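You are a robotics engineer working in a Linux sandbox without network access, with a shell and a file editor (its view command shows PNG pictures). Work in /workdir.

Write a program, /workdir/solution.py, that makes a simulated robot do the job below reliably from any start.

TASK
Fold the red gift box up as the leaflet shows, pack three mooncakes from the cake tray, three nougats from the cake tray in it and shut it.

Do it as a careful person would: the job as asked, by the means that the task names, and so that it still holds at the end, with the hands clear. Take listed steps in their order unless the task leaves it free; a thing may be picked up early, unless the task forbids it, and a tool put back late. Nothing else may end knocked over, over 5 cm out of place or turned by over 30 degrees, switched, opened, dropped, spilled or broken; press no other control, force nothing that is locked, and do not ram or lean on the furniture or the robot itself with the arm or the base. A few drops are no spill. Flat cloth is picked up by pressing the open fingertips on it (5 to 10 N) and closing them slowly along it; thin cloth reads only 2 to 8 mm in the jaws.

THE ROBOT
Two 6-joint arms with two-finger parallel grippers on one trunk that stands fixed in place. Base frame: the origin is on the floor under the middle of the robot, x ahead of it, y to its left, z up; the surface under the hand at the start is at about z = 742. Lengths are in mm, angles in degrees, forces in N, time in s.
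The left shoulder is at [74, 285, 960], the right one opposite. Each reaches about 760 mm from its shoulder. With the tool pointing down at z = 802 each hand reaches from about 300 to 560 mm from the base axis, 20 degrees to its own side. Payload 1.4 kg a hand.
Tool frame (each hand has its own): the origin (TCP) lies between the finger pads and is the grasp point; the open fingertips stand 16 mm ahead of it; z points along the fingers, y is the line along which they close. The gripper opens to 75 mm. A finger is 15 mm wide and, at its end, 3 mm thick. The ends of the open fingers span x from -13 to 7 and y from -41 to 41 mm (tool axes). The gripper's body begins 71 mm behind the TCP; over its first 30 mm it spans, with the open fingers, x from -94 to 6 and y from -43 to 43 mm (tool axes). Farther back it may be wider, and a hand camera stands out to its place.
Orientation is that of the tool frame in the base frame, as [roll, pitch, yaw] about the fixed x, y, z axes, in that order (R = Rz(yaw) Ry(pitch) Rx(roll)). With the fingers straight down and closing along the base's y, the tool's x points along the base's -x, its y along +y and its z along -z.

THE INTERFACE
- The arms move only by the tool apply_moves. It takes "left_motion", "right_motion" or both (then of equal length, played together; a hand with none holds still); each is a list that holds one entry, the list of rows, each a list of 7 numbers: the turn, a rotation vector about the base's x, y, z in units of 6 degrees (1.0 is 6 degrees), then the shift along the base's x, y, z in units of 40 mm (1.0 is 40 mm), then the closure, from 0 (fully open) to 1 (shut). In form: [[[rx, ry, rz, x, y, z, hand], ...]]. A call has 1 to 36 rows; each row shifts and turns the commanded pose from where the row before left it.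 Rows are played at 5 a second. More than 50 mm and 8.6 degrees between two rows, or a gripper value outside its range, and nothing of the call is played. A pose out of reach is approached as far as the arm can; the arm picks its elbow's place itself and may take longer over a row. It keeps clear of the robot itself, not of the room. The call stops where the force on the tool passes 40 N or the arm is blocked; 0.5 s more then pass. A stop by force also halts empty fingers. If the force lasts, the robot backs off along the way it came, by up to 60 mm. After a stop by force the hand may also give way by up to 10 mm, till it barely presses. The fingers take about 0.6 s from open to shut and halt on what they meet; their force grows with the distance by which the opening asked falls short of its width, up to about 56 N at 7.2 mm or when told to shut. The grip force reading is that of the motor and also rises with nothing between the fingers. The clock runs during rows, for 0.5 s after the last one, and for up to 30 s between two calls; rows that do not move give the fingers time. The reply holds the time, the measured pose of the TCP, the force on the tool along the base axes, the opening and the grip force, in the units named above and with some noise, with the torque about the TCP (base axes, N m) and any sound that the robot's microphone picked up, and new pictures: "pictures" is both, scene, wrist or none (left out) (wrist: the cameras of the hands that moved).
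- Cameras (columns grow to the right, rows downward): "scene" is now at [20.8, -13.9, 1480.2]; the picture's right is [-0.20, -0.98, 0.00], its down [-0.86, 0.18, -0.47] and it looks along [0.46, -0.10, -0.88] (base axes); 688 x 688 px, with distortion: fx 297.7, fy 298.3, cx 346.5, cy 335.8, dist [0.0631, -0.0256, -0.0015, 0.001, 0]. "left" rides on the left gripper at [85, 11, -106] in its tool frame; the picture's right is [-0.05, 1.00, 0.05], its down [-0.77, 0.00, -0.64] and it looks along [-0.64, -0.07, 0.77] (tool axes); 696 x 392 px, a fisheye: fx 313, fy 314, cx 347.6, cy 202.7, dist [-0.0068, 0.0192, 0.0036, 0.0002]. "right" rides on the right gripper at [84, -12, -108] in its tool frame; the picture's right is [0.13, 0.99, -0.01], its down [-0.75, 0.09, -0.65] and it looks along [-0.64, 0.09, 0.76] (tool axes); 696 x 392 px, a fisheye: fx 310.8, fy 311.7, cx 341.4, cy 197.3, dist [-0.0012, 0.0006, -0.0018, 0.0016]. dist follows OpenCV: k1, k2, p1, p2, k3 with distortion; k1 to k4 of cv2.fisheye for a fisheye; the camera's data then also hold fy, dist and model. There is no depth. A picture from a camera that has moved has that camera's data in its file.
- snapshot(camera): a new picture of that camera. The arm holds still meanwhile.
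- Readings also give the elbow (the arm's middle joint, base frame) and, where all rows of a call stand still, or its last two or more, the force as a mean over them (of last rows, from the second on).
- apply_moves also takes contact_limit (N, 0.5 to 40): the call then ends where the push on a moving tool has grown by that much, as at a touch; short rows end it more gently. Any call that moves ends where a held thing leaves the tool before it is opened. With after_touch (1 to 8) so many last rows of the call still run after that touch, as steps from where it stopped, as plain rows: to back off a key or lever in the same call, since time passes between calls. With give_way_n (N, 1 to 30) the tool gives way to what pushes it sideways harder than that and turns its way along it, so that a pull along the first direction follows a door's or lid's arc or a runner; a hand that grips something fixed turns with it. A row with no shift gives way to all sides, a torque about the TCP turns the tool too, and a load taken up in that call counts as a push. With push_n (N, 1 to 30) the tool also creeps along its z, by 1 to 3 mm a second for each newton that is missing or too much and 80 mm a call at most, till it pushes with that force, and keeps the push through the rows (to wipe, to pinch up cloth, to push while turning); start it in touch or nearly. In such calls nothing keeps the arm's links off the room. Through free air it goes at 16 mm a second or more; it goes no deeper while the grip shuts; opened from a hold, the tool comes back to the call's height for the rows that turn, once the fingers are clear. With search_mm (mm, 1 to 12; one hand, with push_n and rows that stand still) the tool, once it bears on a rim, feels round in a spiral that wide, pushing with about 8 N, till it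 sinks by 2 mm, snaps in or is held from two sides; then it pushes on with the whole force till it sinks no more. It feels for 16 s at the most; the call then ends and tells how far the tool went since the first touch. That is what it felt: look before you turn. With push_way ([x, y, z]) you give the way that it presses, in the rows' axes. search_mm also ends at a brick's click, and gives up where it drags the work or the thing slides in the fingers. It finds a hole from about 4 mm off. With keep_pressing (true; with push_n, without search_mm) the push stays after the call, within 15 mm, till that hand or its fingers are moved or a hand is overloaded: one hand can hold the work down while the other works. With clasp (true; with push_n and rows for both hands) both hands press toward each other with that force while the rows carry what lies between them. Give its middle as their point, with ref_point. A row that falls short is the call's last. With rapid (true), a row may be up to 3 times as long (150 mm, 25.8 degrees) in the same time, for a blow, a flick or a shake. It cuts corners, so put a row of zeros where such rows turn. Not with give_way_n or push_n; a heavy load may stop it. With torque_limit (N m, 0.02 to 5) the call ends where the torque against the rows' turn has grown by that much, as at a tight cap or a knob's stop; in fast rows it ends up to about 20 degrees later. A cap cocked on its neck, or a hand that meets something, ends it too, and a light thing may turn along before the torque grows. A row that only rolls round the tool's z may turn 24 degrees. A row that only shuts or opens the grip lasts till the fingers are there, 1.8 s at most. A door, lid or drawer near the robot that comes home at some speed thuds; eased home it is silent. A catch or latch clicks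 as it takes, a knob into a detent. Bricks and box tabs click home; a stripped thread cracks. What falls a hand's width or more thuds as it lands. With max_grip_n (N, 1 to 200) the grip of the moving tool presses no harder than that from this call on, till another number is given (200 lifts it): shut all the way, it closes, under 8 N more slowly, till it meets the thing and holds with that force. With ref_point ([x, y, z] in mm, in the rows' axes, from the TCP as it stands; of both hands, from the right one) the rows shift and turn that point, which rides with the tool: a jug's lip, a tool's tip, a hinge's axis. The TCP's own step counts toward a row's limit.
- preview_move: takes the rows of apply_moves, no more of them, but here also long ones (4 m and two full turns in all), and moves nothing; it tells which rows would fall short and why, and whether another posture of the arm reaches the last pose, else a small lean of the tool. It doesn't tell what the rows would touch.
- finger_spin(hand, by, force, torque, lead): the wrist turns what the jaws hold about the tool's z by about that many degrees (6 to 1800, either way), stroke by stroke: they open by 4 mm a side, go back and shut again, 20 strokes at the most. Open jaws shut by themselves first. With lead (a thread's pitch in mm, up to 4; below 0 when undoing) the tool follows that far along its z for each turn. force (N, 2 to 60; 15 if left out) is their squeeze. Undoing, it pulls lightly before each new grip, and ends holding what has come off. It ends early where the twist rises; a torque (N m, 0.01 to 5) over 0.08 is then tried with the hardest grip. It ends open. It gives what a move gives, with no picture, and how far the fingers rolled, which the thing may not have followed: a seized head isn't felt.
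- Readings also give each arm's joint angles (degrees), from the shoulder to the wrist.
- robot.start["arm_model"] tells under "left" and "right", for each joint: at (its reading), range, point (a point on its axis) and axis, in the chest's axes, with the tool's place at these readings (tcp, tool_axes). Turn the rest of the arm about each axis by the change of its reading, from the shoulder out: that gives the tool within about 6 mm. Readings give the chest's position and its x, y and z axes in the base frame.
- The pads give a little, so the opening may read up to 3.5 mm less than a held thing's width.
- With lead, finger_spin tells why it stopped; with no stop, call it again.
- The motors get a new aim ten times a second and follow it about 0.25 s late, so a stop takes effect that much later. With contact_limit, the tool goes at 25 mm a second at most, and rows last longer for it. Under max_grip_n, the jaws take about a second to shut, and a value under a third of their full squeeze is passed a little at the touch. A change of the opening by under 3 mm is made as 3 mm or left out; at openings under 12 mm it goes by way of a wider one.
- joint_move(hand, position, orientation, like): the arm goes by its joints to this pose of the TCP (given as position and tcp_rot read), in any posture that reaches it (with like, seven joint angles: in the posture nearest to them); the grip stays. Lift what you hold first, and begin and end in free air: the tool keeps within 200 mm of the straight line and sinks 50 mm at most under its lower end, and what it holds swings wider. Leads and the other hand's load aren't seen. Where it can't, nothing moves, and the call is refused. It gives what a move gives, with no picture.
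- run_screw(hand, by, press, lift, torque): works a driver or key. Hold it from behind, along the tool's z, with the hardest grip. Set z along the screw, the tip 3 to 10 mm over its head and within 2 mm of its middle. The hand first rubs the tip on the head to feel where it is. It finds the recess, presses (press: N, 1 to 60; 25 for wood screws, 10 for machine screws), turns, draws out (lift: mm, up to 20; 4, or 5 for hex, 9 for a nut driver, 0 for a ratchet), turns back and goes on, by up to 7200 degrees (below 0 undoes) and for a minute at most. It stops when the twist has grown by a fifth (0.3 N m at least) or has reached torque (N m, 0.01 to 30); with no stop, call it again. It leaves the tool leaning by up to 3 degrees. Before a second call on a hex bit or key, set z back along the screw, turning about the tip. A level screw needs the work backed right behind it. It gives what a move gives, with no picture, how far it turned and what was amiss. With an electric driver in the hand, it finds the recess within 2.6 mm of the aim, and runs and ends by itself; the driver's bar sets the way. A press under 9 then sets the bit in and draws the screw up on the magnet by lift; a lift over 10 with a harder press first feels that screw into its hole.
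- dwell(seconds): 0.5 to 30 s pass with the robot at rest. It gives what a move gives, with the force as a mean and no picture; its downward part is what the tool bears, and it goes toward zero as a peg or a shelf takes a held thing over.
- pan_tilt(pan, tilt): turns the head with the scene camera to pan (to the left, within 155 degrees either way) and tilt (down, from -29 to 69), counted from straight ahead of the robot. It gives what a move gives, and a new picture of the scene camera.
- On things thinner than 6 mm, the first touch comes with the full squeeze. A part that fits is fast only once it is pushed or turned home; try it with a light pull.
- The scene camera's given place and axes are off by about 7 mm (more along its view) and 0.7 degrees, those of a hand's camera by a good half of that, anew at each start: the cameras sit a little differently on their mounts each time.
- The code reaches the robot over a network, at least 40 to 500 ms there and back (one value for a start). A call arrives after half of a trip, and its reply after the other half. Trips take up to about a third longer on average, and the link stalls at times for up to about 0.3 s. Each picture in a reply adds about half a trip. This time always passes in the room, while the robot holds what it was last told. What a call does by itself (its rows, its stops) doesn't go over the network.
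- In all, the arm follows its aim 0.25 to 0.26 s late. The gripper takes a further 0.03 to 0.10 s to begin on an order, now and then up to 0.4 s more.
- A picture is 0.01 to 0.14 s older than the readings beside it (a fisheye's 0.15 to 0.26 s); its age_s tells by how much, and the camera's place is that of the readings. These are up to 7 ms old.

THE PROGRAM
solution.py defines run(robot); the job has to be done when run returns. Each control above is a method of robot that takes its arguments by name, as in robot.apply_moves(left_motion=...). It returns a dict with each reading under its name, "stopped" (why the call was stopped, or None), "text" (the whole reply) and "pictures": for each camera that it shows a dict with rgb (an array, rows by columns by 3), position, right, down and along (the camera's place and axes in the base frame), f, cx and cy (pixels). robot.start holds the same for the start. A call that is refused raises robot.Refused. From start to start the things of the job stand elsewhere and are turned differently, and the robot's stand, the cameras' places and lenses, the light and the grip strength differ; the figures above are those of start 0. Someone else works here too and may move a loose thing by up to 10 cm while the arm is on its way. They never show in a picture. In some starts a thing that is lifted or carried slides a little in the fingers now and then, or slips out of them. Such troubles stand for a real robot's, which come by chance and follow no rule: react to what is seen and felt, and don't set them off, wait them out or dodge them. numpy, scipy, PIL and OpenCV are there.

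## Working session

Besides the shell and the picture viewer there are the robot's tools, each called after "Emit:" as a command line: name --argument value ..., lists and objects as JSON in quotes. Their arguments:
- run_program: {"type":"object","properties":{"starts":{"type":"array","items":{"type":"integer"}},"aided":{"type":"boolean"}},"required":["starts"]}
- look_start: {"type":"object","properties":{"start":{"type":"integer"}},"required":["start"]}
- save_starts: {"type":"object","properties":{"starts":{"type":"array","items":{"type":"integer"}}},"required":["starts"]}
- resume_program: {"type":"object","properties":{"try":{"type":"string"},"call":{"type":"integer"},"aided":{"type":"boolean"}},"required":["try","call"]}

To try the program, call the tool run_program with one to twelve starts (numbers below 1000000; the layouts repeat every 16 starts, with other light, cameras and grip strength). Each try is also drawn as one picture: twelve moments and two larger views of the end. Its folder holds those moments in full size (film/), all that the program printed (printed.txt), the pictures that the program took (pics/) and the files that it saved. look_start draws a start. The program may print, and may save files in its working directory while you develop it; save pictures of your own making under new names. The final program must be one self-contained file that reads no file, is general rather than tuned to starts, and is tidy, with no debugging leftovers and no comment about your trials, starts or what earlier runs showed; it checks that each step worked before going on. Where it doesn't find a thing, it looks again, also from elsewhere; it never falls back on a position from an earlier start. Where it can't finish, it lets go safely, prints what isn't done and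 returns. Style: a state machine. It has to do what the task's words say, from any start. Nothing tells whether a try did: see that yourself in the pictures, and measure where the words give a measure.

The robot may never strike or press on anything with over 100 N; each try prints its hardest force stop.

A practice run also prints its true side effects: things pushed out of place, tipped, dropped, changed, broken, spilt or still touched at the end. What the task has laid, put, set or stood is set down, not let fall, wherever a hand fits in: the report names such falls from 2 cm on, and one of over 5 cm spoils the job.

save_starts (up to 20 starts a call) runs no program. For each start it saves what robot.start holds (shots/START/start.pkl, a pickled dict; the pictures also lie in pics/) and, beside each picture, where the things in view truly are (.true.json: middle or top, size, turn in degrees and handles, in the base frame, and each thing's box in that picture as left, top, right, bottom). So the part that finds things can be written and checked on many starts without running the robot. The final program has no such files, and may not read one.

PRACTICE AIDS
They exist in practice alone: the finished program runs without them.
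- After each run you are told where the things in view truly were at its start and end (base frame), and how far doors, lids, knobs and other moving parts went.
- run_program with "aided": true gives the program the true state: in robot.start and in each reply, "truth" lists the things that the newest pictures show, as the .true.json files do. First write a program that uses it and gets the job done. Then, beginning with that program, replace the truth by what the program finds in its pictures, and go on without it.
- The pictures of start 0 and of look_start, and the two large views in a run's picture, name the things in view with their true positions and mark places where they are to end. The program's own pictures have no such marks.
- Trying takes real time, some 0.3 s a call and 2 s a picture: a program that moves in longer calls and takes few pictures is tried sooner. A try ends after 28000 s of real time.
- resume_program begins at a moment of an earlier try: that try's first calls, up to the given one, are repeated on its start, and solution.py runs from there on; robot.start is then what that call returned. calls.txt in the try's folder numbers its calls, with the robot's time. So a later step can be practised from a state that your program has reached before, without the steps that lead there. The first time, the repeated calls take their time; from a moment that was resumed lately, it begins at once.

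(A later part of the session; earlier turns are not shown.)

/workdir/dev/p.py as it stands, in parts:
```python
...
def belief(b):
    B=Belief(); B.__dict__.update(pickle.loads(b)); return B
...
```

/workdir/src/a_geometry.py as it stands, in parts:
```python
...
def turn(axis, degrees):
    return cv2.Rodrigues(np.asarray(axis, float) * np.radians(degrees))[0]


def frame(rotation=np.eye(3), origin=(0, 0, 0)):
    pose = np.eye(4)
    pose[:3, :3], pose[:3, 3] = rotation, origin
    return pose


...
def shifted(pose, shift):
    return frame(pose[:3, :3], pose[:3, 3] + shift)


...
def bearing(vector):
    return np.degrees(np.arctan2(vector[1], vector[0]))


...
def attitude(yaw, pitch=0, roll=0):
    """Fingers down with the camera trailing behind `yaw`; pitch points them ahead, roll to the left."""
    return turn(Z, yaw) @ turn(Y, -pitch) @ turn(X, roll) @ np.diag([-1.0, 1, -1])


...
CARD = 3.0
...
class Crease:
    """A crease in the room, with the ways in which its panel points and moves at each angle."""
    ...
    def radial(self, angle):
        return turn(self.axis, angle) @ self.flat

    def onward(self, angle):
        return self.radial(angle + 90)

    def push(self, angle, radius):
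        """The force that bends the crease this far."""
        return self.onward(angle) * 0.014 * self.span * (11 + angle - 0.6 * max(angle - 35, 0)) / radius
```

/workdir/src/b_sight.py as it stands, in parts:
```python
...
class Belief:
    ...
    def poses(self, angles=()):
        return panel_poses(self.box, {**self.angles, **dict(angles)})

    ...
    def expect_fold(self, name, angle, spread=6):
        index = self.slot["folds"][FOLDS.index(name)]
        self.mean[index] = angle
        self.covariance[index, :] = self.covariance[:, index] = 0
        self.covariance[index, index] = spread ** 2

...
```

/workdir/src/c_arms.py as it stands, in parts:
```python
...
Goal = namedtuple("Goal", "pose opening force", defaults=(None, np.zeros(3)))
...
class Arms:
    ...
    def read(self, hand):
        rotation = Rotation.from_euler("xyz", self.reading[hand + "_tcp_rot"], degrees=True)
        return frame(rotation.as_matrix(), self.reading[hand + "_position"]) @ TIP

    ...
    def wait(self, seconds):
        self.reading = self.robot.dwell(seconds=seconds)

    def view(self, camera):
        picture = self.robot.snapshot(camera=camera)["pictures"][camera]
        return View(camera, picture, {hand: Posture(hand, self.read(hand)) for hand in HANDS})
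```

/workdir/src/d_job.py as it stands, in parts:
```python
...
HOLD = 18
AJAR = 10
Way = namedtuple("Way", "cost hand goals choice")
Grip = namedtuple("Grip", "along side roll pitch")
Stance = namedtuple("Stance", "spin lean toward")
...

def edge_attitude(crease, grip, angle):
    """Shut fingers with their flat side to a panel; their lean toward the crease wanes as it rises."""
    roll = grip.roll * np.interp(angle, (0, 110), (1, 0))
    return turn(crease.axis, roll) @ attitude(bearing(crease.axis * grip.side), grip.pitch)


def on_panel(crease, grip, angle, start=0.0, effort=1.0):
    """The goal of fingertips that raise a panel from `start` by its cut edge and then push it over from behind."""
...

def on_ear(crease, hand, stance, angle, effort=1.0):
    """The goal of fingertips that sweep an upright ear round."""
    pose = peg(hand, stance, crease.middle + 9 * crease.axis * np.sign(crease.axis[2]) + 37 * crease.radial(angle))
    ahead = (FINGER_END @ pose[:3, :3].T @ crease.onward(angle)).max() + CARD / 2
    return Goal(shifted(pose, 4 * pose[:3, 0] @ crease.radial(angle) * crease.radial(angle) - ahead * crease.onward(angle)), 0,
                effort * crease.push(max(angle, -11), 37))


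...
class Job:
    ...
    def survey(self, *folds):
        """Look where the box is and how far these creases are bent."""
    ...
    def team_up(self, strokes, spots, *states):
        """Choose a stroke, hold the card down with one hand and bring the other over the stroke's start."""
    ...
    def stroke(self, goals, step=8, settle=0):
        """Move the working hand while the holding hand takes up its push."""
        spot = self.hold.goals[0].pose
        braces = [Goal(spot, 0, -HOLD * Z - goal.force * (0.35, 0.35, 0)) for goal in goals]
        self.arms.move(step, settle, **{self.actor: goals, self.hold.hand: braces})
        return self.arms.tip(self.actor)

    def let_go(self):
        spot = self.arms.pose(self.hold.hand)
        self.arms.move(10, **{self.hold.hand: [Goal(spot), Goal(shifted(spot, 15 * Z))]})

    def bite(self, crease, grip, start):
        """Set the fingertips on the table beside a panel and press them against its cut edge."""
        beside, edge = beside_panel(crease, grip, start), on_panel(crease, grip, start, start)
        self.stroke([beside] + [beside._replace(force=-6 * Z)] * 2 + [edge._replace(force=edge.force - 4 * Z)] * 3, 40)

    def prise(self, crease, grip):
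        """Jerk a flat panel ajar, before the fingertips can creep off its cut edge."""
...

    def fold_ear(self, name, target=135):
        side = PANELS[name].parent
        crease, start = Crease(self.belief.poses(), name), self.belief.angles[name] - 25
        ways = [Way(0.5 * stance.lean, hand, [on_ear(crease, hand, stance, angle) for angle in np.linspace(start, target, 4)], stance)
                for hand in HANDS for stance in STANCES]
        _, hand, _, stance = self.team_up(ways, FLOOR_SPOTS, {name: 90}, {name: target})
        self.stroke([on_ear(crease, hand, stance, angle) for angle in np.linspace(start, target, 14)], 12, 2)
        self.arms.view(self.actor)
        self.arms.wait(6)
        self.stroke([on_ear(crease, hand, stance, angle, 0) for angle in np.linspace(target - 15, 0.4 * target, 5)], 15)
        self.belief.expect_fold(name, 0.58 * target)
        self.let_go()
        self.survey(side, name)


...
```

```bash
cd /workdir && cat src/b_sight.py
```

```text
# ---------------------------------------------------------------- seeing

TABLE_HEIGHT = 742.0


def table_grid(height, step, x_range=(100, 900), y_range=(-700, 900)):
    x, y = np.meshgrid(np.arange(*x_range, step), np.arange(*y_range, step), indexing="ij")
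    return np.stack([x, y, np.full(x.shape, height)], -1)


def disc(radius):
    return cv2.getStructuringElement(cv2.MORPH_ELLIPSE, (2 * radius + 1,) * 2)


def sample(image, pixels):
    pixels = np.clip(pixels, -9, 9999).astype(np.float32)
    return cv2.remap(image, pixels[..., 0], pixels[..., 1], cv2.INTER_LINEAR)


class View:
    """One picture, with the postures in which the arms were read."""

    def __init__(self, camera, picture, postures):
        self.camera, self.picture, self.postures = camera, picture, postures
        axes = Rotation.from_matrix(np.column_stack([picture[key] for key in ("right", "down", "along")]))
        self.pose = self.given = frame(axes.as_matrix(), picture["position"])
        self.rgb = cv2.GaussianBlur(np.asarray(picture["rgb"], np.float32), (0, 0), 0.7)
        red, green = self.rgb[..., 0], self.rgb[..., 1]
        self.redness = (red - green) / (red + green + 30)
        dark = ((self.rgb.max(2) < 100) & (red - green < 22)).astype(np.uint8)
        hidden = cv2.dilate(cv2.erode(dark, disc(2 if camera == "scene" else 4)), disc(4 if camera == "scene" else 8))
        if camera == "scene":
            for posture in postures.values():
                for point in np.concatenate([np.linspace(*posture.points[i:i + 2], 12) for i in (1, 2)]):
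                    radius = 55 * picture["f"] / ((point - self.pose[:3, 3]) @ self.pose[:3, 2])
                    centre = np.clip(self.project(point + 25 * Z), -999, 1999)
                    cv2.circle(hidden, centre.astype(int).tolist(), int(abs(radius)), 1, -1)
        self.clear = 1 - hidden.astype(np.float32)

    def project(self, points):
        x, y, z = np.moveaxis((points - self.pose[:3, 3]) @ self.pose[:3, :3], -1, 0)
        lens = self.picture
        k = lens["dist"]
        if lens["model"] == "fisheye":
            radius = np.hypot(x, y) + 1e-9
            angle = np.minimum(np.arctan2(radius, z), 1.6)
            scale = angle * np.polyval([*k[::-1], 1], angle ** 2) / radius
            u, v = x * scale, y * scale
        else:
            x, y = x / z, y / z
            square = np.minimum(x * x + y * y, 3)
            scale = np.polyval([k[4], k[1], k[0], 1], square)
            u = x * scale + 2 * k[2] * x * y + k[3] * (square + 2 * x * x)
            v = y * scale + 2 * k[3] * x * y + k[2] * (square + 2 * y * y)
        return np.stack([lens["cx"] + lens["f"] * u, lens["cy"] + lens["fy"] * v], -1)

    def fingertip(self, tip, root):
        """The pixel of the dark fingertip that is expected at `tip`."""
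        tip, root = self.project(np.array([tip, root]))
        grid = tip + np.stack(np.meshgrid(*[np.arange(-80, 80, 0.4)] * 2), -1)
        dark = (sample(self.rgb, grid).max(2) < 95).astype(np.uint8)
        labels = cv2.connectedComponents(cv2.morphologyEx(dark, cv2.MORPH_OPEN, disc(3)))[1]
        pixels = grid[labels == np.bincount(labels[(length(grid - root) < 15) & (labels > 0)], minlength=1).argmax()]
        ahead = pixels @ unit(tip - root)
        return pixels[ahead > ahead.max() - 1.5].mean(0) + 0.7 * unit(tip - root)

    def flat_blank(self):
        """The pose of the flat blank, and the share of it that is seen."""
        grid = table_grid(TABLE_HEIGHT, 4)
        red = (sample(self.redness, self.project(grid)) > 0.17).astype(np.float32)
        matches = []
        for yaw in range(-180, 180, 3):
            stencil = np.zeros((201, 201), np.float32)
            for panel in PANELS.values():
                corners = (panel.corners @ turn(Z, yaw).T)[:, 1::-1] / 4 + 100
                cv2.fillConvexPoly(stencil, corners.round().astype(np.int32), 1)
            share = cv2.filter2D(red, -1, stencil / stencil.sum(), borderType=cv2.BORDER_CONSTANT)
            matches.append((frame(turn(Z, yaw), grid.reshape(-1, 3)[share.argmax()]), share.max()))
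        return max(matches, key=lambda match: match[1])

    def cover(self, poses, names):
        """The pixels that these panels cover."""
        mask = np.zeros(self.redness.shape, np.uint8)
        for name in names:
            outline = self.project(apply(poses[name], MARK_PLACE[MARK_PANEL == list(PANELS).index(name)]))
            cv2.fillPoly(mask, [outline.round().astype(np.int32)], 1)
        return mask

    def edges(self, poses, marks=slice(None)):
        """Those marks at which red should end in this picture: panel, point, pixel, direction and scale."""
        stack = np.array(list(poses.values()))
        panel, eye = MARK_PANEL[marks], self.pose[:3, 3]
        rotation = stack[panel, :3, :3]
        points = np.einsum("nij,nj->ni", rotation, MARK_PLACE[marks]) + stack[panel, :3, 3]
        outward, face = np.einsum("nij,nj->ni", rotation, MARK_NORMAL[marks]), rotation[:, :, 2]
        sight = unit(eye - points)
        facing = (face * sight).sum(1)
        points = points + face * np.sign(facing)[:, None] * CARD / 2
        pixels, along, beyond = self.project(np.array([points, points + np.cross(face, outward), points + outward]))
        across = unit(along - pixels)[:, ::-1] * (1, -1)
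        across *= np.sign((across * (beyond - pixels)).sum(1))[:, None]
        scale = self.picture["f"] / length(eye - points)
        covered, backed = np.zeros((2, len(points)), bool)
        for index, (pose, (starts, _, normals)) in enumerate(zip(stack, BORDERS)):
            origin = (eye - pose[:3, 3]) @ pose[:3, :3]
            rays = np.array([points - eye, points + 4 * outward - eye]) @ pose[:3, :3]
            share = -origin[2] / (rays[..., 2] + 1e-9)
            outside = ((origin + share[..., None] * rays) @ normals.T - (starts * normals).sum(1)).max(2)
            met = (share > 0) & (panel != index)
            covered |= met[0] & (outside[0] < 3) & (share[0] < 1)
            backed |= met[1] & (outside[1] < 1)
        cut_shows = MARK_CUT[marks] & ((outward * sight).sum(1) * CARD * scale > 0.7) & (points[:, 2] > stack[0, 2, 3] + 8)
        keep = ~covered & (~backed | cut_shows) & (abs(facing) > 0.12) & (sample(self.clear, pixels[None])[0] > 0.99)
        return panel[keep], points[keep], pixels[keep], across[keep], scale[keep]

    def steps(self, pixels, across, offsets):
        """How sharply red ends at each offset from each pixel."""
        line = pixels[:, None] + offsets[..., None] * across[:, None]
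        before, after = line - 1.2 * across[:, None], line + 1.2 * across[:, None]
        inside = sample(self.redness, before)
        return (inside - sample(self.redness, after)) * (inside > 0.12) * (sample(self.clear, after) > 0.99)


class Belief:
    """A Kalman filter over the box's pose and creases and over the errors of arms and cameras."""

    SPREAD = {
        "box": [30, 30, 10, 5],
        "folds": [0.2] * len(FOLDS),
        "scene": [5, 5, 9, 0.7, 0.7, 0.7],
        **{hand: [1.0, 1.0, 1.0, 2.5, 2.5, 2.5] for hand in HANDS},
        **{hand + " sag": [0.01, 0.1, 0.1, 0.7, 0.7, 0.01] for hand in HANDS},
        **{hand + " camera": [0.4, 0.4, 0.4, 0.4, 0.4, 0.4] for hand in HANDS},
    }
    PLAY = np.array([0.15, 0.1, 0.1, 0.4, 0.4, 0.4])

    def __init__(self):
        ends = np.cumsum([len(spread) for spread in self.SPREAD.values()])
        self.slot = {key: np.arange(end - len(self.SPREAD[key]), end) for key, end in zip(self.SPREAD, ends)}
        self.mean = np.zeros(ends[-1])
        self.covariance = np.diag(np.concatenate(list(self.SPREAD.values())) ** 2.0)
        self.mount = {}

    @property
    def box(self):
        *origin, yaw = self.mean[self.slot["box"]]
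        return frame(turn(Z, yaw), origin)

    @property
    def angles(self):
        return dict(zip(FOLDS, self.mean[self.slot["folds"]]))

    def poses(self, angles=()):
        return panel_poses(self.box, {**self.angles, **dict(angles)})

    def expect_box(self, pose, spread):
        slot = self.slot["box"][[0, 1, 3]]
        self.mean[slot] = *pose[:2, 3], bearing(pose[:, 0])
        self.covariance[slot, slot] += (spread * np.array([1, 1, 0.4])) ** 2

    def expect_fold(self, name, angle, spread=6):
        index = self.slot["folds"][FOLDS.index(name)]
        self.mean[index] = angle
        self.covariance[index, :] = self.covariance[:, index] = 0
        self.covariance[index, index] = spread ** 2

    def arm_error(self, hand, posture, play=0):
        """The motion from where a hand is read to where it is."""
        sag = self.mean[self.slot[hand + " sag"]] * posture.weight()
        return posture.displacement(self.mean[self.slot[hand]] + sag + play)

    def find_mount(self, view):
        """Find how a hand camera sits from its open fingertips; tell whether they were seen."""
        hand = view.postures[view.camera].pose
        tips, roots = np.array([[(2, y, -1.8) for y in (-38.7, 38.7)], [(-3, y, -30) for y in (-41, 41)]])
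        seen = [view.fingertip(*apply(hand, pair)) for pair in zip(tips, roots)]
        fit = least_squares(lambda shift: (view.project(apply(hand, tips - shift)) - seen).ravel(), np.zeros(3))
        if length(fit.x) < 20 and abs(fit.fun).max() < 1.5:
            self.mount[view.camera] = fit.x
        return view.camera in self.mount

    def place(self, view, play=0):
        """Put a view's camera where it is believed to be."""
        if view.camera == "scene":
            error, anchor = self.mean[self.slot["scene"]], view.given
            view.anchor = view.pose = anchor @ frame(turn(error[3:], 1), error[:3])
        else:
            error, posture = self.mean[self.slot[view.camera + " camera"]], view.postures[view.camera]
            view.anchor = self.arm_error(view.camera, posture, play) @ posture.pose
            mount = frame(turn(error[3:], 1), error[:3] + self.mount[view.camera])
            view.pose = view.anchor @ mount @ np.linalg.inv(posture.pose) @ view.given
        return view

    def find_fold(self, views, name, angles):
        """Set a crease to that of the angles at which the box's outline fits the pictures best."""
        moving = [other for other in PANELS if carried_by(name, other)]
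        trials = [self.poses({name: angle}) for angle in angles]
        scores = -1.5 * abs(angles - self.angles[name])
        for view in map(self.place, views):
            free = 1 - cv2.dilate(view.cover(trials[0], set(PANELS) - set(moving)), disc(2))
            votes = np.clip((view.redness - 0.14) * 15, -1, 1) * view.clear * free
            pixel = length(apply(trials[0][name], PANELS[name].hinge) - view.pose[:3, 3]) / view.picture["f"]
            scores += [(votes * view.cover(poses, moving)).sum() * pixel ** 2 for poses in trials]
        self.scores = scores
        self.expect_fold(name, angles[scores.argmax()])

    def sensitivity(self, view, poses, edges):
        """How far each edge moves in a picture with each number of the state, and with the joints' play."""
        panel, points, pixels, across, _ = edges
        shift = ((view.project(points + 0.1 * np.eye(3)[:, None]) - pixels) * across).sum(2).T * 10

        def turning(centres, axes):
            return np.radians(np.cross(points, shift) @ axes.T + shift @ np.cross(centres, axes).T)

        rows, play = np.zeros((len(points), len(self.mean))), np.zeros((len(points), 6))
        rows[:, self.slot["box"]] = np.c_[shift, turning(self.box[:3, 3], Z[None])]
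        hinges = np.array([apply(poses[name], PANELS[name].hinge) for name in FOLDS])
        axes = np.array([poses[name][:3, :3] @ np.cross(PANELS[name].outward, Z) for name in FOLDS])
        rows[:, self.slot["folds"]] = turning(hinges, axes) * CARRIES[panel]
        camera = -np.c_[shift @ view.anchor[:3, :3], turning(view.anchor[:3, 3], view.anchor[:3, :3].T)]
        if view.camera == "scene":
            rows[:, self.slot["scene"]] = camera
        else:
            posture = view.postures[view.camera]
            play = -turning(posture.points, posture.axes)
            rows[:, self.slot[view.camera]] = play
            rows[:, self.slot[view.camera + " sag"]] = play * posture.weight()
            rows[:, self.slot[view.camera + " camera"]] = camera
        return rows, play

    def update(self, views):
        """Fit the model's edges to pictures, searching ever more narrowly."""
        size = len(self.mean)
        prior = np.r_[self.mean, np.zeros(6 * len(views))]
        spread = np.diag(np.r_[np.zeros(size), np.tile(self.PLAY ** 2, len(views))])
        spread[:size, :size] = self.covariance
        state, stiffness = prior.copy(), np.linalg.inv(spread)
        for width in (2.5, 1.8, 1.2, 0.8, 0.5, 0.3, 0.15, 0, 0):
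            poses = self.poses()
            information, pull = stiffness.copy(), stiffness @ (prior - state)
            for number, view in enumerate(views):
                own = slice(size + 6 * number, size + 6 * number + 6)
                edges = self.place(view, state[own]).edges(poses)
                _, _, pixels, across, scale = edges
                view.agreement = 0
                if len(pixels) < 10:
                    continue
                rows = np.zeros((len(pixels), len(state)))
                rows[:, :size], rows[:, own] = self.sensitivity(view, poses, edges)
                reach = np.clip(width * np.sqrt(((rows @ spread) * rows).sum(1)), 2 + scale, 60)
                shares = np.linspace(-1, 1, 81)
                steps = view.steps(pixels, across, reach[:, None] * shares)
                best = (steps / (1 + shares ** 2)).argmax(1)
                found = (steps.max(1) > 0.05) & (abs(shares[best]) < 1)
                miss = reach * shares[best]
                weight = found / (1 + (3 * shares[best]) ** 2) / (4 + 4 * scale ** 2 + reach ** 2 / 4)
                information += (rows.T * weight) @ rows
                pull += rows.T @ (weight * miss)
                view.agreement = found.mean()
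            state += np.linalg.solve(information, pull)
            self.mean = state[:size].copy()
        self.covariance = np.linalg.inv(information)[:size, :size]
        self.play = state[size:]
```

```bash
cd /workdir && cat dev/harness.py dev/b.py dev/fake.py dev/l.sh dev/p.py dev/t.py dev/e3.py dev/e4.py; ls runs/015_start0 runs/017_start0
```

```text
# ================= dev harness
import pickle, base64, traceback, zlib
np.set_printoptions(precision=1, suppress=True, linewidth=170)
LOG = open('log.txt', 'w')
def say(*a): print(*a, file=LOG, flush=True)
def ab(n): return {'lid': 'lid'}.get(n, ''.join(w[0] for w in n.split()))
class Spy:
    def __init__(s, r, n): s.r = r; s.n = n; s.start = r.start; s.Refused = r.Refused; s.log = []; s.T = {}; s.said = {}; s.job = None; s.last = r.start; s.truth(r.start)
    def truth(s, r):
        o = ''
        for t in r.get('truth') or []:
            n = t['name'].replace('red gift box ', ''); s.T[n] = t
            v = round(t['now']) if 'now' in t else (*map(int, t['centre']), int(t['yaw']), t['tilt']) if n == 'red gift box' else 0
            if v != s.said.get(n, 0): s.said[n] = v; o += ' %s=%s' % (ab(n), v)
        return o
    def __getattr__(s, name):
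        def call(**k):
            r = getattr(s.r, name)(**k); s.n += 1
            if name == 'preview_move': return r
            s.last = {**s.last, **r}
            o = ''
            f = lambda v: ' '.join('%.0f' % x for x in v)
            for h in HANDS:
                if h + '_motion' in k and s.job:
                    A = s.job.arms; A.reading = r
                    o += ' %s[%s] F(%s) w%.0f' % (h[0], ' '.join('%.1f' % x for x in apply(np.linalg.inv(s.job.belief.box), A.tip(h))), f(r[h + '_contact_force']), r[h + '_gripper_width'])
            for l in r['text'].split('\n'):
                if not l.startswith(('time_s', 'left_', 'right_', 'chest', 'head pan', 'left joints allow', 'right joints allow', 'taken')): o += ' !' + l[:260]
            o += s.truth(r)
            if o: say('#%d' % s.n + o)
            s.log.append(dict(n=s.n, name=name, args=k, r={**s.last, 'pictures': r.get('pictures')}, T=dict(s.T)))
            return r
        return call
    def state(s):
        j = s.job
        return pickle.dumps((s.n, j.belief.__dict__, j.arms.command, j.arms.opening, {k: v for k, v in j.__dict__.items() if k not in ('arms', 'belief', 'robot', 'views', 'hold')}))
    def mark(s, tag):
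        say('== %s @%d t=%.0f' % (tag, s.n, s.last['time_s'])); open('cp%d.pkl' % s.n, 'wb').write(s.state())
_update = Belief.update
def _upd(self, views):
    before = pickle.dumps(self.__dict__); _update(self, views)
    SPY.log[-1].setdefault('fits', []).append((before, pickle.dumps(self.__dict__), [v.camera for v in views]))
    A = self.angles; T = SPY.T
    say('   fit', ' '.join('%s%.2f' % (v.camera[0], v.agreement) for v in views), self.mean[:4],
        ' '.join('%s=%.0f' % (ab(n), A[n]) + ('(%.0f)' % T[n]['now'] if n in T and abs(T[n]['now'] - A[n]) > 3 else '') for n in FOLDS
                 if abs(A[n] - SAID.get(n, 0)) > 2 or (n in T and abs(T[n]['now'] - A[n]) > 6)))
    SAID.update(A)
SAID = {}
Belief.update = _upd
def run(robot):
    global SPY
    st = pickle.loads(zlib.decompress(base64.b64decode(STATE))) if STATE else None
    SPY = Spy(robot, st[0] if st else 0); j = SPY.job = Job(SPY)
    if st: j.belief.__dict__.update(st[1]); j.arms.command, j.arms.opening = st[2:4]; j.__dict__.update(st[4])
    try: main(j)
    except Exception: say(traceback.format_exc()[-900:])
    finally:
        SPY.mark('end')
        for e in SPY.log:
            e['r'] = dict(e['r'], pictures={c: dict(p, rgb=cv2.imencode('.jpg', np.asarray(p['rgb']), [1, 96, cv2.IMWRITE_JPEG_SAMPLING_FACTOR, cv2.IMWRITE_JPEG_SAMPLING_FACTOR_444])[1]) for c, p in (e['r']['pictures'] or {}).items()})
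        pickle.dump(SPY.log, open('out2.pkl', 'wb'))
# b.py exp [run call] : sources + harness + experiment -> solution.py ;  b.py final : sources only
import sys,glob,base64,zlib
s=''.join(open(f).read() for f in sorted(glob.glob('/workdir/src/*.py')))
if sys.argv[1]!='final':
    st=''
    if len(sys.argv)>2:
        d=sorted(glob.glob(f'/workdir/runs/{int(sys.argv[2]):03d}_*'))[0]; st=base64.b64encode(zlib.compress(open(f'{d}/cp{sys.argv[3]}.pkl','rb').read())).decode()
    s+=open('/workdir/dev/harness.py').read()+f'STATE={st!r}\n'+open(f'/workdir/dev/{sys.argv[1]}.py').read()
compile(s,'s','exec'); open('/workdir/solution.py','w').write(s)
# kinematic dry run of solution.py with no pictures: catches exceptions and planning failures
import sys,os,pickle,time; os.chdir('/workdir/tmp')
exec(compile(open('/workdir/solution.py').read(),'/workdir/solution.py','exec'))
class Fake:
    Refused=KeyError
    def __init__(s):
        s.start=pickle.load(open('/workdir/shots/0/start.pkl','rb')); s.r=dict(s.start,text='')
        if STATE:
            st=pickle.loads(zlib.decompress(base64.b64decode(STATE)))
            for h in HANDS:
                T=st[2][h]@np.linalg.inv(TIP); s.r[h+'_position']=T[:3,3]; s.r[h+'_tcp_rot']=Rotation.from_matrix(T[:3,:3]).as_euler('xyz',degrees=True)
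            s.start=dict(s.r)
    def apply_moves(s,**k):
        for h in HANDS:
            for row in k.get(h+'_motion',[[]])[0]:
                row=np.array(row); assert length(row[:3])*6<8.6 and length(row[3:6])*40<50
                s.r[h+'_position']=s.r[h+'_position']+row[3:6]*40; s.r[h+'_gripper_width']=75*(1-row[6])
                R=Rotation.from_rotvec(row[:3]*6,degrees=True)*Rotation.from_euler('xyz',s.r[h+'_tcp_rot'],degrees=True); s.r[h+'_tcp_rot']=R.as_euler('xyz',degrees=True)
                P=Posture(h,frame(R.as_matrix(),s.r[h+'_position'])@TIP)
                if P.margin<-1: say('UNREACH',h,P.pose[:3,3],P.angles)
        return dict(s.r,pictures=None)
    def dwell(s,**k): return dict(s.r,pictures=None)
    def snapshot(s,camera): return dict(text='',pictures={camera:s.start['pictures'][camera]})
Belief.update=lambda s,v:[setattr(x,'agreement',1) for x in v]
JOINT_STIFFNESS=JOINT_STIFFNESS*50
Belief.find_fold=lambda *a:0
Belief.find_mount=lambda s,v:s.mount.setdefault(v.camera,np.zeros(3)) is not None
import collections
_i=Spy.__init__
def _j(s,*a): _i(s,*a); s.T=collections.defaultdict(lambda:dict(now=0,centre=[0,0,0]))
Spy.__init__=_j
t=time.time(); run(Fake()); print('cpu',time.time()-t)
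print(''.join(l for l in open('log.txt') if not l.startswith('#'))[-2500:])
#!/bin/bash
cut -c1-${2:-230} $(ls -d /workdir/runs/$(printf %03d $1)_* | head -1)/log.txt
# p.py run call[-call][:cams] ... [-s scale] [-o overlay] [-z zoom on tips]
exec(open('/workdir/dev/t.py').read())
def load2(n):
    L=pickle.load(open(sorted(glob.glob(f'/workdir/runs/{int(n):03d}_*'))[0]+'/out2.pkl','rb'))
    for e in L:
        for p in e['r']['pictures'].values(): p['rgb']=cv2.imdecode(p['rgb'],1)
    return L
def belief(b):
    B=Belief(); B.__dict__.update(pickle.loads(b)); return B
if __name__=='__main__' and len(sys.argv)>2:
    a=sys.argv[1:]; sc=.7; ov='-o' in a; zo='-z' in a; a=[x for x in a if x not in('-o','-z')]
    if '-s' in a: k=a.index('-s'); sc=float(a[k+1]); a=a[:k]
    L=load2(a[0]); ims=[];lab=[]
    for s in a[1:]:
        i,_,c=s.partition(':'); lo,_,hi=i.partition('-'); lo=int(lo); hi=int(hi or lo)
        for k,e in enumerate(L):
            if lo<=e['n']<=hi:
                F=[x['fits'][-1][1] for x in L[k:]+L[k::-1] if 'fits' in x]
                for v in views_of(e['r']):
                    if c and v.camera[0] not in c: continue
                    if ov: im=overlay(belief(F[0]),v,sc,True)
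                    else:
                        im=v.picture['rgb']
                        if v.camera=='scene':
                            t=e['T'].get('red gift box'); u=v.project(np.array(t['centre'] if t else [400,100,742])+[20,60,20]); w=int(v.picture['f']*.5); im=cv2.resize(cv2.getRectSubPix(im,(2*w,2*int(w*392/696)),tuple(u)),(696,392),interpolation=cv2.INTER_CUBIC)
                        elif zo: im=cv2.resize(cv2.getRectSubPix(im,(174,98),tuple(v.project(v.postures[v.camera].pose[:3,3])))[::-1,::-1],(696,392),interpolation=cv2.INTER_CUBIC)
                        else: im=im[::-1,::-1]
                        im=cv2.resize(im,None,fx=sc,fy=sc,interpolation=cv2.INTER_AREA if sc<1 else cv2.INTER_CUBIC)
                    ims.append(im); lab.append('%d %s'%(e['n'],v.camera[0]))
    sheet(ims,min(len(ims),max(1,int(2.1/sc))),labels=lab)
# dev helpers on top of the sources
import sys,glob,pickle; sys.path.insert(0,'/workdir/dev')
for f in sorted(glob.glob('/workdir/src/*.py')): exec(compile(open(f).read(),f,'exec'))
from v import load,sheet
np.set_printoptions(precision=1,suppress=True,linewidth=170)
def rpose(r,h): return frame(Rotation.from_euler('xyz',r[h+'_tcp_rot'],degrees=True).as_matrix(),r[h+'_position'])@TIP
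def views_of(r): 
    P={h:Posture(h,rpose(r,h)) for h in HANDS}
    return [View(c,p,P) for c,p in (r.get('pictures') or {}).items()]
def overlay(B,v,sc=1,place=False):
    if place: B.place(v)
    im=np.array(v.picture['rgb']); e=v.edges(B.poses()); px=e[2]
    if v.camera=='scene':
        u=v.project(apply(B.box,(0,60,0))); w=int(v.picture['f']*.5); h=int(w*392/696); k=348/w
        im=cv2.resize(cv2.getRectSubPix(im,(2*w,2*h),tuple(u)),(696,392),interpolation=cv2.INTER_CUBIC); px=(px-u)*k+(347.5,195.5)
    else: im=im[::-1,::-1].copy(); px=(695,391)-px
    im=cv2.resize(im,None,fx=sc,fy=sc,interpolation=cv2.INTER_AREA if sc<1 else cv2.INTER_CUBIC)
    for q in (px+.5)*sc-.5: cv2.circle(im,(q*16).astype(int).tolist(),10,(0,255,255),-1,cv2.LINE_AA,4)
    return im
def to(j,x,y): j.slide(frame(j.belief.box[:3,:3],(x,y,j.belief.box[2,3])),[(0,40)])
def main(j):
    j.fold_flat_panel('right side',FLOOR_SPOTS+[(-120,y) for y in (-45,0,45)],132); SPY.mark('rs')
    to(j,440,100); j.fold_flat_panel('left side',FLOOR_SPOTS,132); SPY.mark('ls')
    for n in ('left front ear','right front ear','left back ear','right back ear'):
        j.fold_ear(n); SPY.mark(n)
def main(j):
    A=j.arms; rng=np.random.default_rng(3)
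    j.slide(shifted(j.belief.box,(0,-35,0)),[(0,60)])
    c=Crease(j.belief.poses(),'left side'); m0=c.middle.copy()
    g0=Grip(-10,1,0,12)
    j.team_up([Way(0,'right',[beside_panel(c,g0,0),on_panel(c,g0,20)],g0)],[(45,0)])
    def E(pitch,a,F,N=0,dz=0,ex=0):
        g=on_panel(c,Grip(-10,1,0,pitch),a)
        return Goal(shifted(g.pose,ex*c.flat+dz*Z),0,c.push(a,53)*min(a/5,1)-F*c.radial(a)-N*Z)
    b0=np.array(SPY.T['left side']['centre']); import itertools
    C=list(itertools.product((0,12),(0,1),(8,11),(4,8),(0,1)))
    rel=lambda g:(A.tip('right')-g.pose[:3,3])@j.belief.box[:3,:3]
    for k in rng.permutation(len(C)):
      p,pause,F,N,un=C[k]; ex=6
      try:
        c.middle=m0+(np.array(SPY.T['left side']['centre'])-b0)*(1,1,0)
        a=[E(p,0,0,0,12,ex),E(p,0,0,0,0,ex),E(p,0,0,6,0,ex),E(p,0,0,6,0,ex),E(p,0,F/2,3),E(p,0,F,3),E(p,0,F,N),E(p,0,F,N)]
        b=[E(p,0,F,0)]*un+[E(p,15,F)]; o=''
        if pause:
            j.stroke(a,40); t0=rel(E(p,0,0)); f0=A.reading['right_contact_force']; o='x%.0f z%.1f fx%.0f fz%.0f'%(t0[0],t0[2],-f0[0],f0[2]); j.stroke(b,40)
        else: j.stroke(a+b,40)
        say('TRY',*C[k],'->',SPY.T['left side']['now'],o,'| x%.0f'%rel(E(p,15,0))[0])
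      except Trouble as e: say(e)
      try: j.stroke([E(p,12,0,0,0,12),E(p,12,0,0,10,12),E(5,0,0,0,20,-8),E(5,0,0,4,1,-8),E(5,0,0,4,1,-8),E(5,0,0,4,1,-8),E(5,0,0,0,12,-8)],30)
      except Trouble as e: say(e)
runs/015_start0:
calls.txt
film
film.png
log.txt
out.pkl
pics
printed.txt
solution.py

runs/017_start0:
calls.txt
film
film.png
log.txt
out.pkl
pics
printed.txt
solution.py
```

View /workdir/start0/pics/000_scene.png

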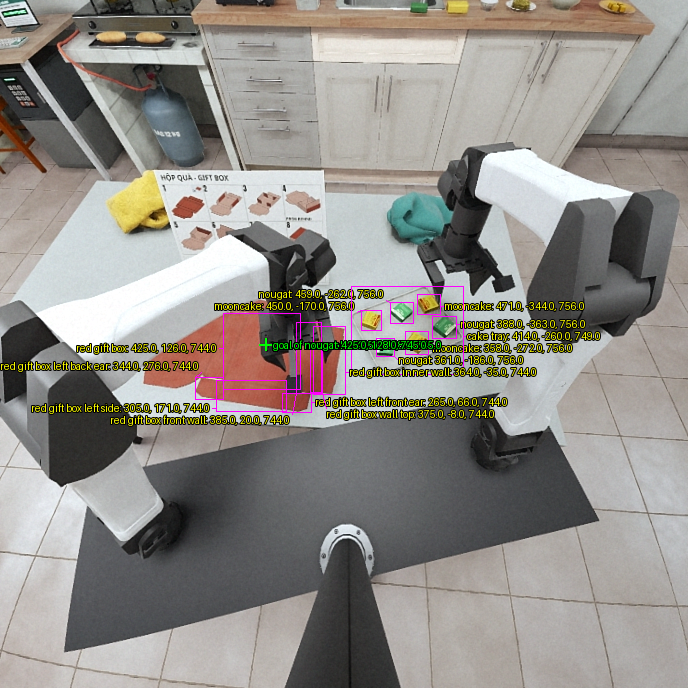

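```bash
cd /workdir && cut -c1-200 runs/015_start0/log.txt | head -60; echo; tail -32 runs/015_start0/solution.py | cut -c1-260
```

```text
#1 in |l 280.0 189.3 755.2 e -14.2 3.7 -4.8 r 1.4 3.0 -0.5 F -4 3 1 w 0.0/43 T ls=5 box ([426.0, 125.0, 744.0], -20.0, 0)
#2 in |l 281.6 189.1 756.4 e -23.8 7.6 -7.6 r 2.3 5.1 -0.9 F -7 4 2 w 0.0/43 T ls=6 box ([427.0, 125.0, 744.0], -20.0, 0)
#3 in |l 284.3 188.7 764.6 e -24.9 8.6 -8.4 r 2.7 5.4 -1.0 F -5 3 -2 w 0.0/43 T ls=14 box ([428.0, 125.0, 744.0], -20.0, 0)
#4 in |l 289.9 188.7 773.4 e -23.0 10.0 -9.6 r 3.0 5.2 -0.8 F -6 2 -2 w 0.0/43 T ls=24 box ([431.0, 125.0, 744.0], -21.0, 0)
#5 in |l 295.1 187.3 782.9 e -19.7 9.2 -8.1 r 3.0 4.0 -0.7 F -1 3 -5 w 0.0/43 T ls=36 fw=0 rfe=0 bw=-0 box ([432.0, 125.0, 744.0], -21.0, 0)
#6 arc |l 295.1 187.9 783.4 e -15.5 8.3 -7.0 r 2.8 3.4 -0.6 F 0 0 -4 w 0.0/43 T ls=35 fw=0 rfe=0 bw=-0 lid=0
#7 rel |l 292.2 186.3 768.8 e -1.0 0.4 0.4 r 0.5 0.0 0.0 F -0 0 3 w 0.0/43 T ls=14 fw=0 rfe=0

        return (lambda x,y,z: c+R@np.array([x,y,z],float)),R
def tip(p,R,y=0,g=None):
    o=(np.array(p)-R@np.array([0,y,16.]),R)
    return o if g is None else o+(g,)
def run(robot):
    b=Bot(robot)
    b.cmd={h:(np.array(p),np.array(R)) for h,(p,R) in {'left': ([280.0589375185762, 190.71447321654605, 757.0350819325745], [[-0.3485720473218153, -0.8807569691210656, 0.32056932038258457], [-0.9372819894918912, 0.3275505806805463, -0.11921866158432905], [0.0,
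    try: main(b)
    finally: b.save()
def main(b):
    P0,RB=b.frame()
    off=np.array([2,8,0.])
    PL=lambda *a:P0(*a)-off
    PR=lambda *a:P0(*a)-[8,-2,-1]
    def A(x,z,roll,w,g=None): return tip(PL(x,-20,z),RR(69.6,0,roll),-w/2,1-w/75 if g is None else g)
    Rr=RR(50,20); Rl=RR(69.6,0,-20)
    def F(a,r=42,t=-20): return tip(PL(-101.5-r*np.cos(np.radians(a)),20,r*np.sin(np.radians(a))-3),RR(69.6,0,t))
    for x,z in [(-140,3),(-128,7),(-124,16),(-120,26),(-118,34)]:
        b.go('in',left=tip(PL(x,20,z),Rl),step=4,hold=0,pictures='wrist')
    b.path('arc',left=[F(60)],hold=1,pictures='wrist')
    b.path('rel',left=[F(a) for a in range(50,19,-10)],hold=1,pictures='wrist')
    if b.T['left side']['now']<20: return
    b.path('arc',left=[F(a) for a in range(30,81,10)],hold=1,pictures='wrist')
    b.path('rel',left=[F(a) for a in range(70,19,-10)],hold=1,pictures='wrist')
    b.rec('dwell',b.r.dwell(seconds=20),[])
    b.path('arc',left=[F(a) for a in range(30,81,10)],hold=1,pictures='wrist')
    b.rec('dwell',b.r.dwell(seconds=20),[])
    b.path('rel',left=[F(a) for a in range(70,19,-10)],hold=1,pictures='wrist')
    for m in (100,120,140):
        b.path('arc',left=[F(a) for a in range(30,m+1,10)],hold=3,pictures='wrist')
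        b.path('rel',left=[F(a) for a in range(m-10,19,-10)],hold=1,pictures='wrist')
    b.rec('dwell',b.r.dwell(seconds=30),[]);b.rec('dwell',b.r.dwell(seconds=30),[]); b.snap('scene'); b.snap('right')
```

```bash
cd /workdir && cut -c1-200 runs/017_start0/log.txt | head -50; echo; tail -36 runs/017_start0/solution.py | cut -c1-260
```

```text
#1 in |l 303.8 188.6 788.5 e -23.7 10.9 -10.5 r 3.5 5.0 -0.7 F -9 5 0 w 0.0/43 T ls=43 fw=0 rfe=0 bw=-0 lid=0 box ([435.0, 126.0, 744.0], -22.0, 0)
#2 in |l 311.9 186.2 795.7 e -22.1 11.0 -9.3 r 3.3 4.4 -0.8 F -4 3 -2 w 0.0/43 T ls=54 fw=0 rfe=0 box ([436.0, 126.0, 744.0], -22.0, 0)
#3 in |l 318.2 183.5 799.8 e -22.3 10.8 -8.2 r 3.5 4.7 -0.9 F -6 5 2 w 0.0/43 T ls=63 fw=0 rfe=0
#4 in |l 327.2 178.5 800.8 e -18.9 8.0 -6.2 r 2.7 4.0 -0.9 F -7 4 5 w 0.0/43 T ls=75 fw=0 rfe=0
#5 rel |l 297.2 192.1 769.3 e -1.5 -2.0 -1.8 r 0.0 0.1 -0.1 F -0 0 2 w 0.0/43 T ls=36 fw=0 rfe=0
#6 arc100 |l 334.0 176.8 793.4 e -15.3 3.2 -4.0 r 1.2 3.1 -0.9 F -6 3 3 w 0.0/43 T ls=82 fw=0 rfe=0
#7  |l 325.9 181.2 790.0 e -9.6 2.0 -5.4 r 1.0 2.2 -0.5 F 1 -0 -2 w 0.0/43 T ls=71 fw=0 rfe=0
#8 rel |l 297.8 194.6 770.0 e -0.9 0.5 -1.1 r 0.0 0.1 0.1 F 1 -2 0 w 0.0/43 T ls=41 fw=0 rfe=0
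#9 arc100 |l 334.3 177.4 793.0 e -15.0 3.8 -4.4 r 1.1 2.9 -0.8 F -6 3 2 w 0.0/42 T ls=82 fw=0 rfe=0
#10 dwell |l 334.5 177.4 793.0 e -14.8 3.8 -4.4 r 1.1 2.8 -0.8 F -5 2 1 w 0.0/43 T ls=82 fw=0 rfe=0 box ([437.0, 126.0, 744.0], -22.0, 0)
#11  |l 326.4 181.0 791.4 e -9.1 1.8 -4.0 r 1.0 2.0 -0.4 F 1 -0 -2 w 0.0/43 T ls=72 fw=0 rfe=0
#12 rel |l 297.8 193.0 770.2 e -1.9 -1.1 -0.9 r 0.2 0.2 0.1 F 3 0 -3 w 0.0/43 T ls=47 fw=0 rfe=0
#13 dwell T ls=47 fw=0 rfe=0
#14 arc120 |l 345.2 172.5 787.1 e -18.5 4.3 -5.0 r 1.2 3.5 -1.1 F -6 3 3 w 0.0/43 T ls=100 fw=0 rfe=0
#15  |l 329.5 180.8 792.2 e -7.0 1.6 -3.2 r 0.6 1.5 -0.3 F 2 -0 -1 w 0.0/43 T ls=75 fw=0 rfe=0 box ([437.0, 126.0, 744.0], -23.0, 0)
#16 rel |l 299.4 196.6 771.6 e -1.6 0.3 0.5 r 0.1 0.3 0.1 F 2 -2 -2 w 0.0/43 T ls=52 fw=0 rfe=0
#17 arc140 |l 362.0 167.2 778.0 e -13.3 2.4 -4.3 r 0.8 2.8 -0.9 F -6 3 5 w 0.0/43 T ls=135 rfe=0 lbe=-1 lfe=-1
#18  |l 333.6 181.9 793.6 e -3.9 1.1 -1.8 r 0.4 0.7 0.0 F 2 -1 -2 w 0.0/44 T ls=79 rfe=0 lbe=-1 lfe=-1
#19 rel |l 297.1 195.3 771.6 e -3.9 -1.0 0.5 r 0.2 0.2 0.2 F 3 -2 -2 w 0.0/43 T ls=71 rfe=0 lbe=-1 lfe=-1
#20 arc160 STOP stopped in row 16 (left hand): the force on the tool passed its limit at 44 N (the readings are from after the stop); the commanded pose is now the me |l 369.8 162.2 775.2 e -12.5 0.4 
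#21  |l 335.9 181.0 792.6 e -1.6 0.2 -2.8 r 0.4 0.9 0.3 F 1 -1 0 w 0.0/0 T ls=78 fw=0 lbe=-8 rfe=0 lfe=-8 rbe=0 box ([450.0, 120.0, 744.0], -22.0, 0)
#22 rel |l 309.4 190.8 767.5 e -3.3 2.7 -3.6 r 0.9 0.8 0.5 F 1 -1 -0 w 0.0/0 T ls=78 fw=0 lbe=-8 rfe=0 lfe=-8 rbe=0
#23 dwell T ls=78 lbe=-8 rfe=0 lfe=-8 rbe=0
#24 dwell T ls=78 lbe=-8 rfe=0 lfe=-8
#25 snap T ls=78 lbe=-8 rfe=0 lfe=-8
#26 snap T ls=78 lbe=-8 rfe=0 lfe=-8

            if h in k: k[h]=[k[h]]
        return s.path(tag,**k)
    def snap(s,c,tag='snap'):
        return s.rec(tag,s.r.snapshot(camera=c),[])
    def save(s): pickle.dump(s.log,open('out.pkl','wb'))
    def frame(s):
        t=s.T['red gift box']; c=np.array(t['centre']); c[2]=t['foot_top_z'][0]; R=rot('z',t['yaw'])
        return (lambda x,y,z: c+R@np.array([x,y,z],float)),R
def tip(p,R,y=0,g=None):
    o=(np.array(p)-R@np.array([0,y,16.]),R)
    return o if g is None else o+(g,)
def run(robot):
    b=Bot(robot)
    b.cmd={h:(np.array(p),np.array(R)) for h,(p,R) in {'left': ([314.8275644876548, 178.05972791349632, 791.0350819325745], [[-0.3485720473218153, -0.8807569691210656, 0.32056932038258457], [-0.9372819894918912, 0.3275505806805463, -0.11921866158432905], [0.0,
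    try: main(b)
    finally: b.save()
def main(b):
    P0,RB=b.frame()
    off=np.array([2,8,0.])
    PL=lambda *a:P0(*a)-off
    PR=lambda *a:P0(*a)-[8,-2,-1]
    def A(x,z,roll,w,g=None): return tip(PL(x,-20,z),RR(69.6,0,roll),-w/2,1-w/75 if g is None else g)
    Rr=RR(50,20); Rl=RR(69.6,0,-20)
    def F(a,r=42,t=-20): return tip(PL(-101.5-r*np.cos(np.radians(a)),20,r*np.sin(np.radians(a))-3),RR(69.6,0,t))
    for x,z in [(-112,42),(-105,48),(-98,51),(-92,50)]:
        b.go('in',left=tip(PL(x,20,z),Rl),step=4,hold=0,pictures='wrist')
    if b.T['left side']['now']<50: return
    for m,w in ((100,0),(100,20),(120,0),(140,0),(160,0),(0,0)):
        P0,RB=b.frame()
        b.path('rel',left=[F(a,40) for a in (80,60,40)]+[F(20,50)],hold=1,pictures='wrist')
        if m==120: b.rec('dwell',b.r.dwell(seconds=20),[])
        if b.T['left side']['now']<30 or not m: break
        b.path('arc%d'%m,left=[F(a,44) for a in range(30,m+1,10)],hold=3,pictures='wrist')
        if w: b.rec('dwell',b.r.dwell(seconds=w),['left'])
        b.path('',left=[F(a,42) for a in range(m,79,-10)],hold=0)
    b.rec('dwell',b.r.dwell(seconds=30),[]);b.rec('dwell',b.r.dwell(seconds=30),[]); b.snap('scene'); b.snap('right')
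```

```bash
cd /workdir
python - <<'EOF'
import re
s=open('src/d_job.py').read()
a=s.index('def edge_attitude'); b=s.index('def on_ear')
s=s[:a]+'''def on_panel(crease, hook, angle, overlap=0.0, effort=1.0):
    """The goal of open fingers whose outer pad raises a panel by its cut edge, and then pushes it over."""
    lean = np.interp(angle, (0, 15, 50, 110), (10, hook.lean, hook.lean, 0))
    opening = np.interp(angle, (45, 100), (hook.opening, 25))
    edge = crease.middle + hook.along * crease.axis + crease.depth * crease.radial(angle) - CARD / 2 * crease.onward(angle)
    point = edge - overlap * crease.radial(max(angle, 90 - lean)) + opening / 2 * crease.onward(90 - lean)
    force = crease.push(angle, crease.depth - 8) - np.interp(angle, (15, 35, 65), (7.5, 4.5, 0)) * crease.radial(angle)
    rotation = turn(crease.axis, -lean) @ attitude(bearing(crease.axis * hook.side), hook.pitch)
    return Goal(frame(rotation, point), opening, effort * force)


def beside_panel(crease, hook, angle=0.0, overlap=0.0):
    goal = on_panel(crease, hook, angle, overlap, 0)
    return goal._replace(pose=shifted(goal.pose, 7 * crease.flat))


'''+s[b:]
s=s.replace('Grip = namedtuple("Grip", "along side roll pitch")','Hook = namedtuple("Hook", "along side lean pitch opening")').replace('AJAR = 10\n','')
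a=s.index('    def bite'); b=s.index('    def fold_ear')
s=s[:a]+'''    def prise(self, crease, hook):
        """Set a fingertip on the table beside a flat panel, press it against the cut edge and lift that."""
        beside, edge = beside_panel(crease, hook), on_panel(crease, hook, 0)
        self.stroke([beside] + [beside._replace(force=-6 * Z)] * 2, 8)
        self.stroke([edge._replace(force=edge.force - load * Z) for load in (5, 4, 3, 2, 1)], 40)
        for angles in ((0, 3, 6), (9, 12), (16, 20), (26, 32), (39, 46)):
            self.stroke([on_panel(crease, hook, angle) for angle in angles], 40)

    def fold_flat_panel(self, name, spots, target):
        crease = Crease(self.belief.poses(), name)
        hooks = [Hook(along, side, lean, pitch, opening) for along in crease.span * np.array([-0.2, 0, 0.2]) for side in (1, -1)
                 for lean in (12, 18) for pitch in (-10, 0, 12) for opening in (36, 72)]
        ways = [Way(0.1 * abs(hook.along) - hook.lean + 0.4 * abs(hook.pitch), hand,
                    [beside_panel(crease, hook)] + [on_panel(crease, hook, angle) for angle in (0, 15, 90, target)], hook)
                for hand in HANDS for hook in hooks]
        hook = self.team_up(ways, spots, {name: 90}, {name: target}).choice
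        self.prise(crease, hook)
        self.stroke([on_panel(crease, hook, angle, np.interp(angle, (50, 85), (0, 11))) for angle in np.linspace(53, target, 12)], 40, 2)
        self.arms.view(self.actor)
        self.arms.wait(8)
        self.stroke([on_panel(crease, hook, angle, 11, 0) for angle in np.linspace(target - 15, 0.4 * target, 5)], 12)
        self.belief.expect_fold(name, 0.58 * target)
        self.let_go()
        self.survey(name)

'''+s[b:]
open('src/d_job.py','w').write(s)
EOF
python dev/b.py e3 22 27 && python dev/fake.py
```

```text
cpu 7.244301795959473
   plan left [0, -1, 12, -10, 72] 7 hold (-120, 0) (45, 12, 0) 4
   scan right side 76.55999999999999
== rs @45 t=0
   slide [('left', ((0, 40), Stance(spin=0, lean=0, toward=0)))]
   plan left [34, 1, 18, -10, 72] -11 hold (35, -45) (-45, 24, 0) 8
   scan left side 76.55999999999999
== ls @71 t=0
   plan right [95, 0, 0] 0 hold (70, 45) (95, 0, 0) 5
   scan left side 76.55999999999999
   scan left front ear 78.3
== left front ear @82 t=0
   plan right [95, 20, 60] 10 hold (-70, 45) (95, 0, 0) 2
   scan right side 76.55999999999999
   scan right front ear 78.3
== right front ear @93 t=0
   plan left [95, 0, 0] 0 hold (35, -45) (0, 24, 0) 7
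   scan left side 76.55999999999999
   scan left back ear 78.3
== left back ear @104 t=0
   plan left [95, 12, 0] 6 hold (-35, 0) (45, 24, 0) 8
   scan right side 76.55999999999999
   scan right back ear 78.3
== right back ear @115 t=0
== end @115 t=0
```

Emit:
resume_program --try "022_start0" --call 27 --aided true

```text
start 0: the program ran to its end; ended at 60 s after 0 calls; force stops 0; side effects: none; picture: runs/042_start0/film.png
truly, at the start (base frame, mm): red gift box middle [425.0, 126.0, 744.0], turned -20.0 degrees; mooncake middle [471.0, -344.0, 756.0], turned 10.0 degrees; red gift box inside top [425.0, 128.0, 745.0], turned -20.0 degrees; mooncake middle [358.0, -272.0, 756.0], turned 133.0 degrees; mooncake middle [450.0, -170.0, 756.0], turned 145.0 degrees; nougat middle [388.0, -363.0, 756.0], turned 123.0 degrees; nougat middle [361.0, -186.0, 756.0], turned -17.0 degrees; nougat middle [459.0, -262.0, 756.0], turned 31.0 degrees; red gift box left front ear middle [265.0, 66.0, 744.0], turned to -0.0 degrees (shut 90.0, open 0.0); cake tray middle [414.0, -260.0, 749.0], turned -167.0 degrees; red gift box wall top middle [375.0, -8.0, 744.0], turned to -0.0 degrees (shut 90.0, open 0.0); red gift box inner wall middle [364.0, -35.0, 744.0], turned to -0.0 degrees (shut 90.0, open 0.0); red gift box front wall middle [385.0, 20.0, 744.0], turned to -0.0 degrees (shut 90.0, open 0.0); red gift box left side middle [305.0, 171.0, 744.0], turned to 0.0 degrees (shut 90.0, open 0.0); red gift box right front ear middle [505.0, -24.0, 744.0], turned to 0.0 degrees (shut 90.0, open 0.0); red gift box left back ear middle [344.0, 276.0, 744.0], turned to 0.0 degrees (shut 90.0, open 0.0)
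truly, at the end (base frame, mm): red gift box middle [394.0, 136.0, 744.0], turned -6.0 degrees; mooncake middle [471.0, -344.0, 756.0], turned 10.0 degrees; red gift box inside top [395.0, 138.0, 745.0], turned -6.0 degrees; mooncake middle [358.0, -272.0, 756.0], turned 133.0 degrees; mooncake middle [450.0, -170.0, 756.0], turned 145.0 degrees; nougat middle [388.0, -363.0, 756.0], turned 123.0 degrees; nougat middle [361.0, -186.0, 756.0], turned -17.0 degrees; nougat middle [459.0, -262.0, 756.0], turned 31.0 degrees; red gift box left lid wing middle [302.0, 372.0, 744.0], turned to 0.0 degrees (shut 90.0, open 0.0); cake tray middle [414.0, -260.0, 749.0], turned -167.0 degrees; red gift box lid flap middle [430.0, 459.0, 744.0], turned to 0.0 degrees (shut 90.0, open 0.0); red gift box lid middle [419.0, 356.0, 744.0], turned to 0.0 degrees (shut 90.0, open 0.0); red gift box left back ear middle [279.0, 262.0, 744.0], turned to 0.0 degrees (shut 90.0, open 0.0); red gift box inner wall middle [375.0, -35.0, 744.0], turned to 0.0 degrees (shut 90.0, open 0.0); red gift box wall top middle [379.0, -6.0, 744.0], turned to 0.0 degrees (shut 90.0, open 0.0); red gift box left front ear middle [255.0, 38.0, 744.0], turned to 0.0 degrees (shut 90.0, open 0.0)
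truly, parts that move: red gift box left front ear turns from 90 (shut) to 0 (open) degrees: -0 at the start, -0 to -0 on the way, 0 at the end; red gift box wall top turns from 90 (shut) to 0 (open) degrees: -0 at the start, -0 to -0 on the way, 0 at the end; red gift box inner wall turns from 90 (shut) to 0 (open) degrees: -0 at the start, -0 to -0 on the way, 0 at the end; red gift box front wall turns from 90 (shut) to 0 (open) degrees: -0 at the start, -0 to -0 on the way, -0 at the end; red gift box left side turns from 90 (shut) to 0 (open) degrees: 0 at the start, 0 to 0 on the way, 0 at the end; red gift box right front ear turns from 90 (shut) to 0 (open) degrees: 0 at the start, 0 to 0 on the way, 0 at the end; red gift box left back ear turns from 90 (shut) to 0 (open) degrees: 0 at the start, 0 to 0 on the way, 0 at the end; red gift box left lid wing turns from 90 (shut) to 0 (open) degrees: 0 at the start, 0 to 0 on the way, 0 at the end
```

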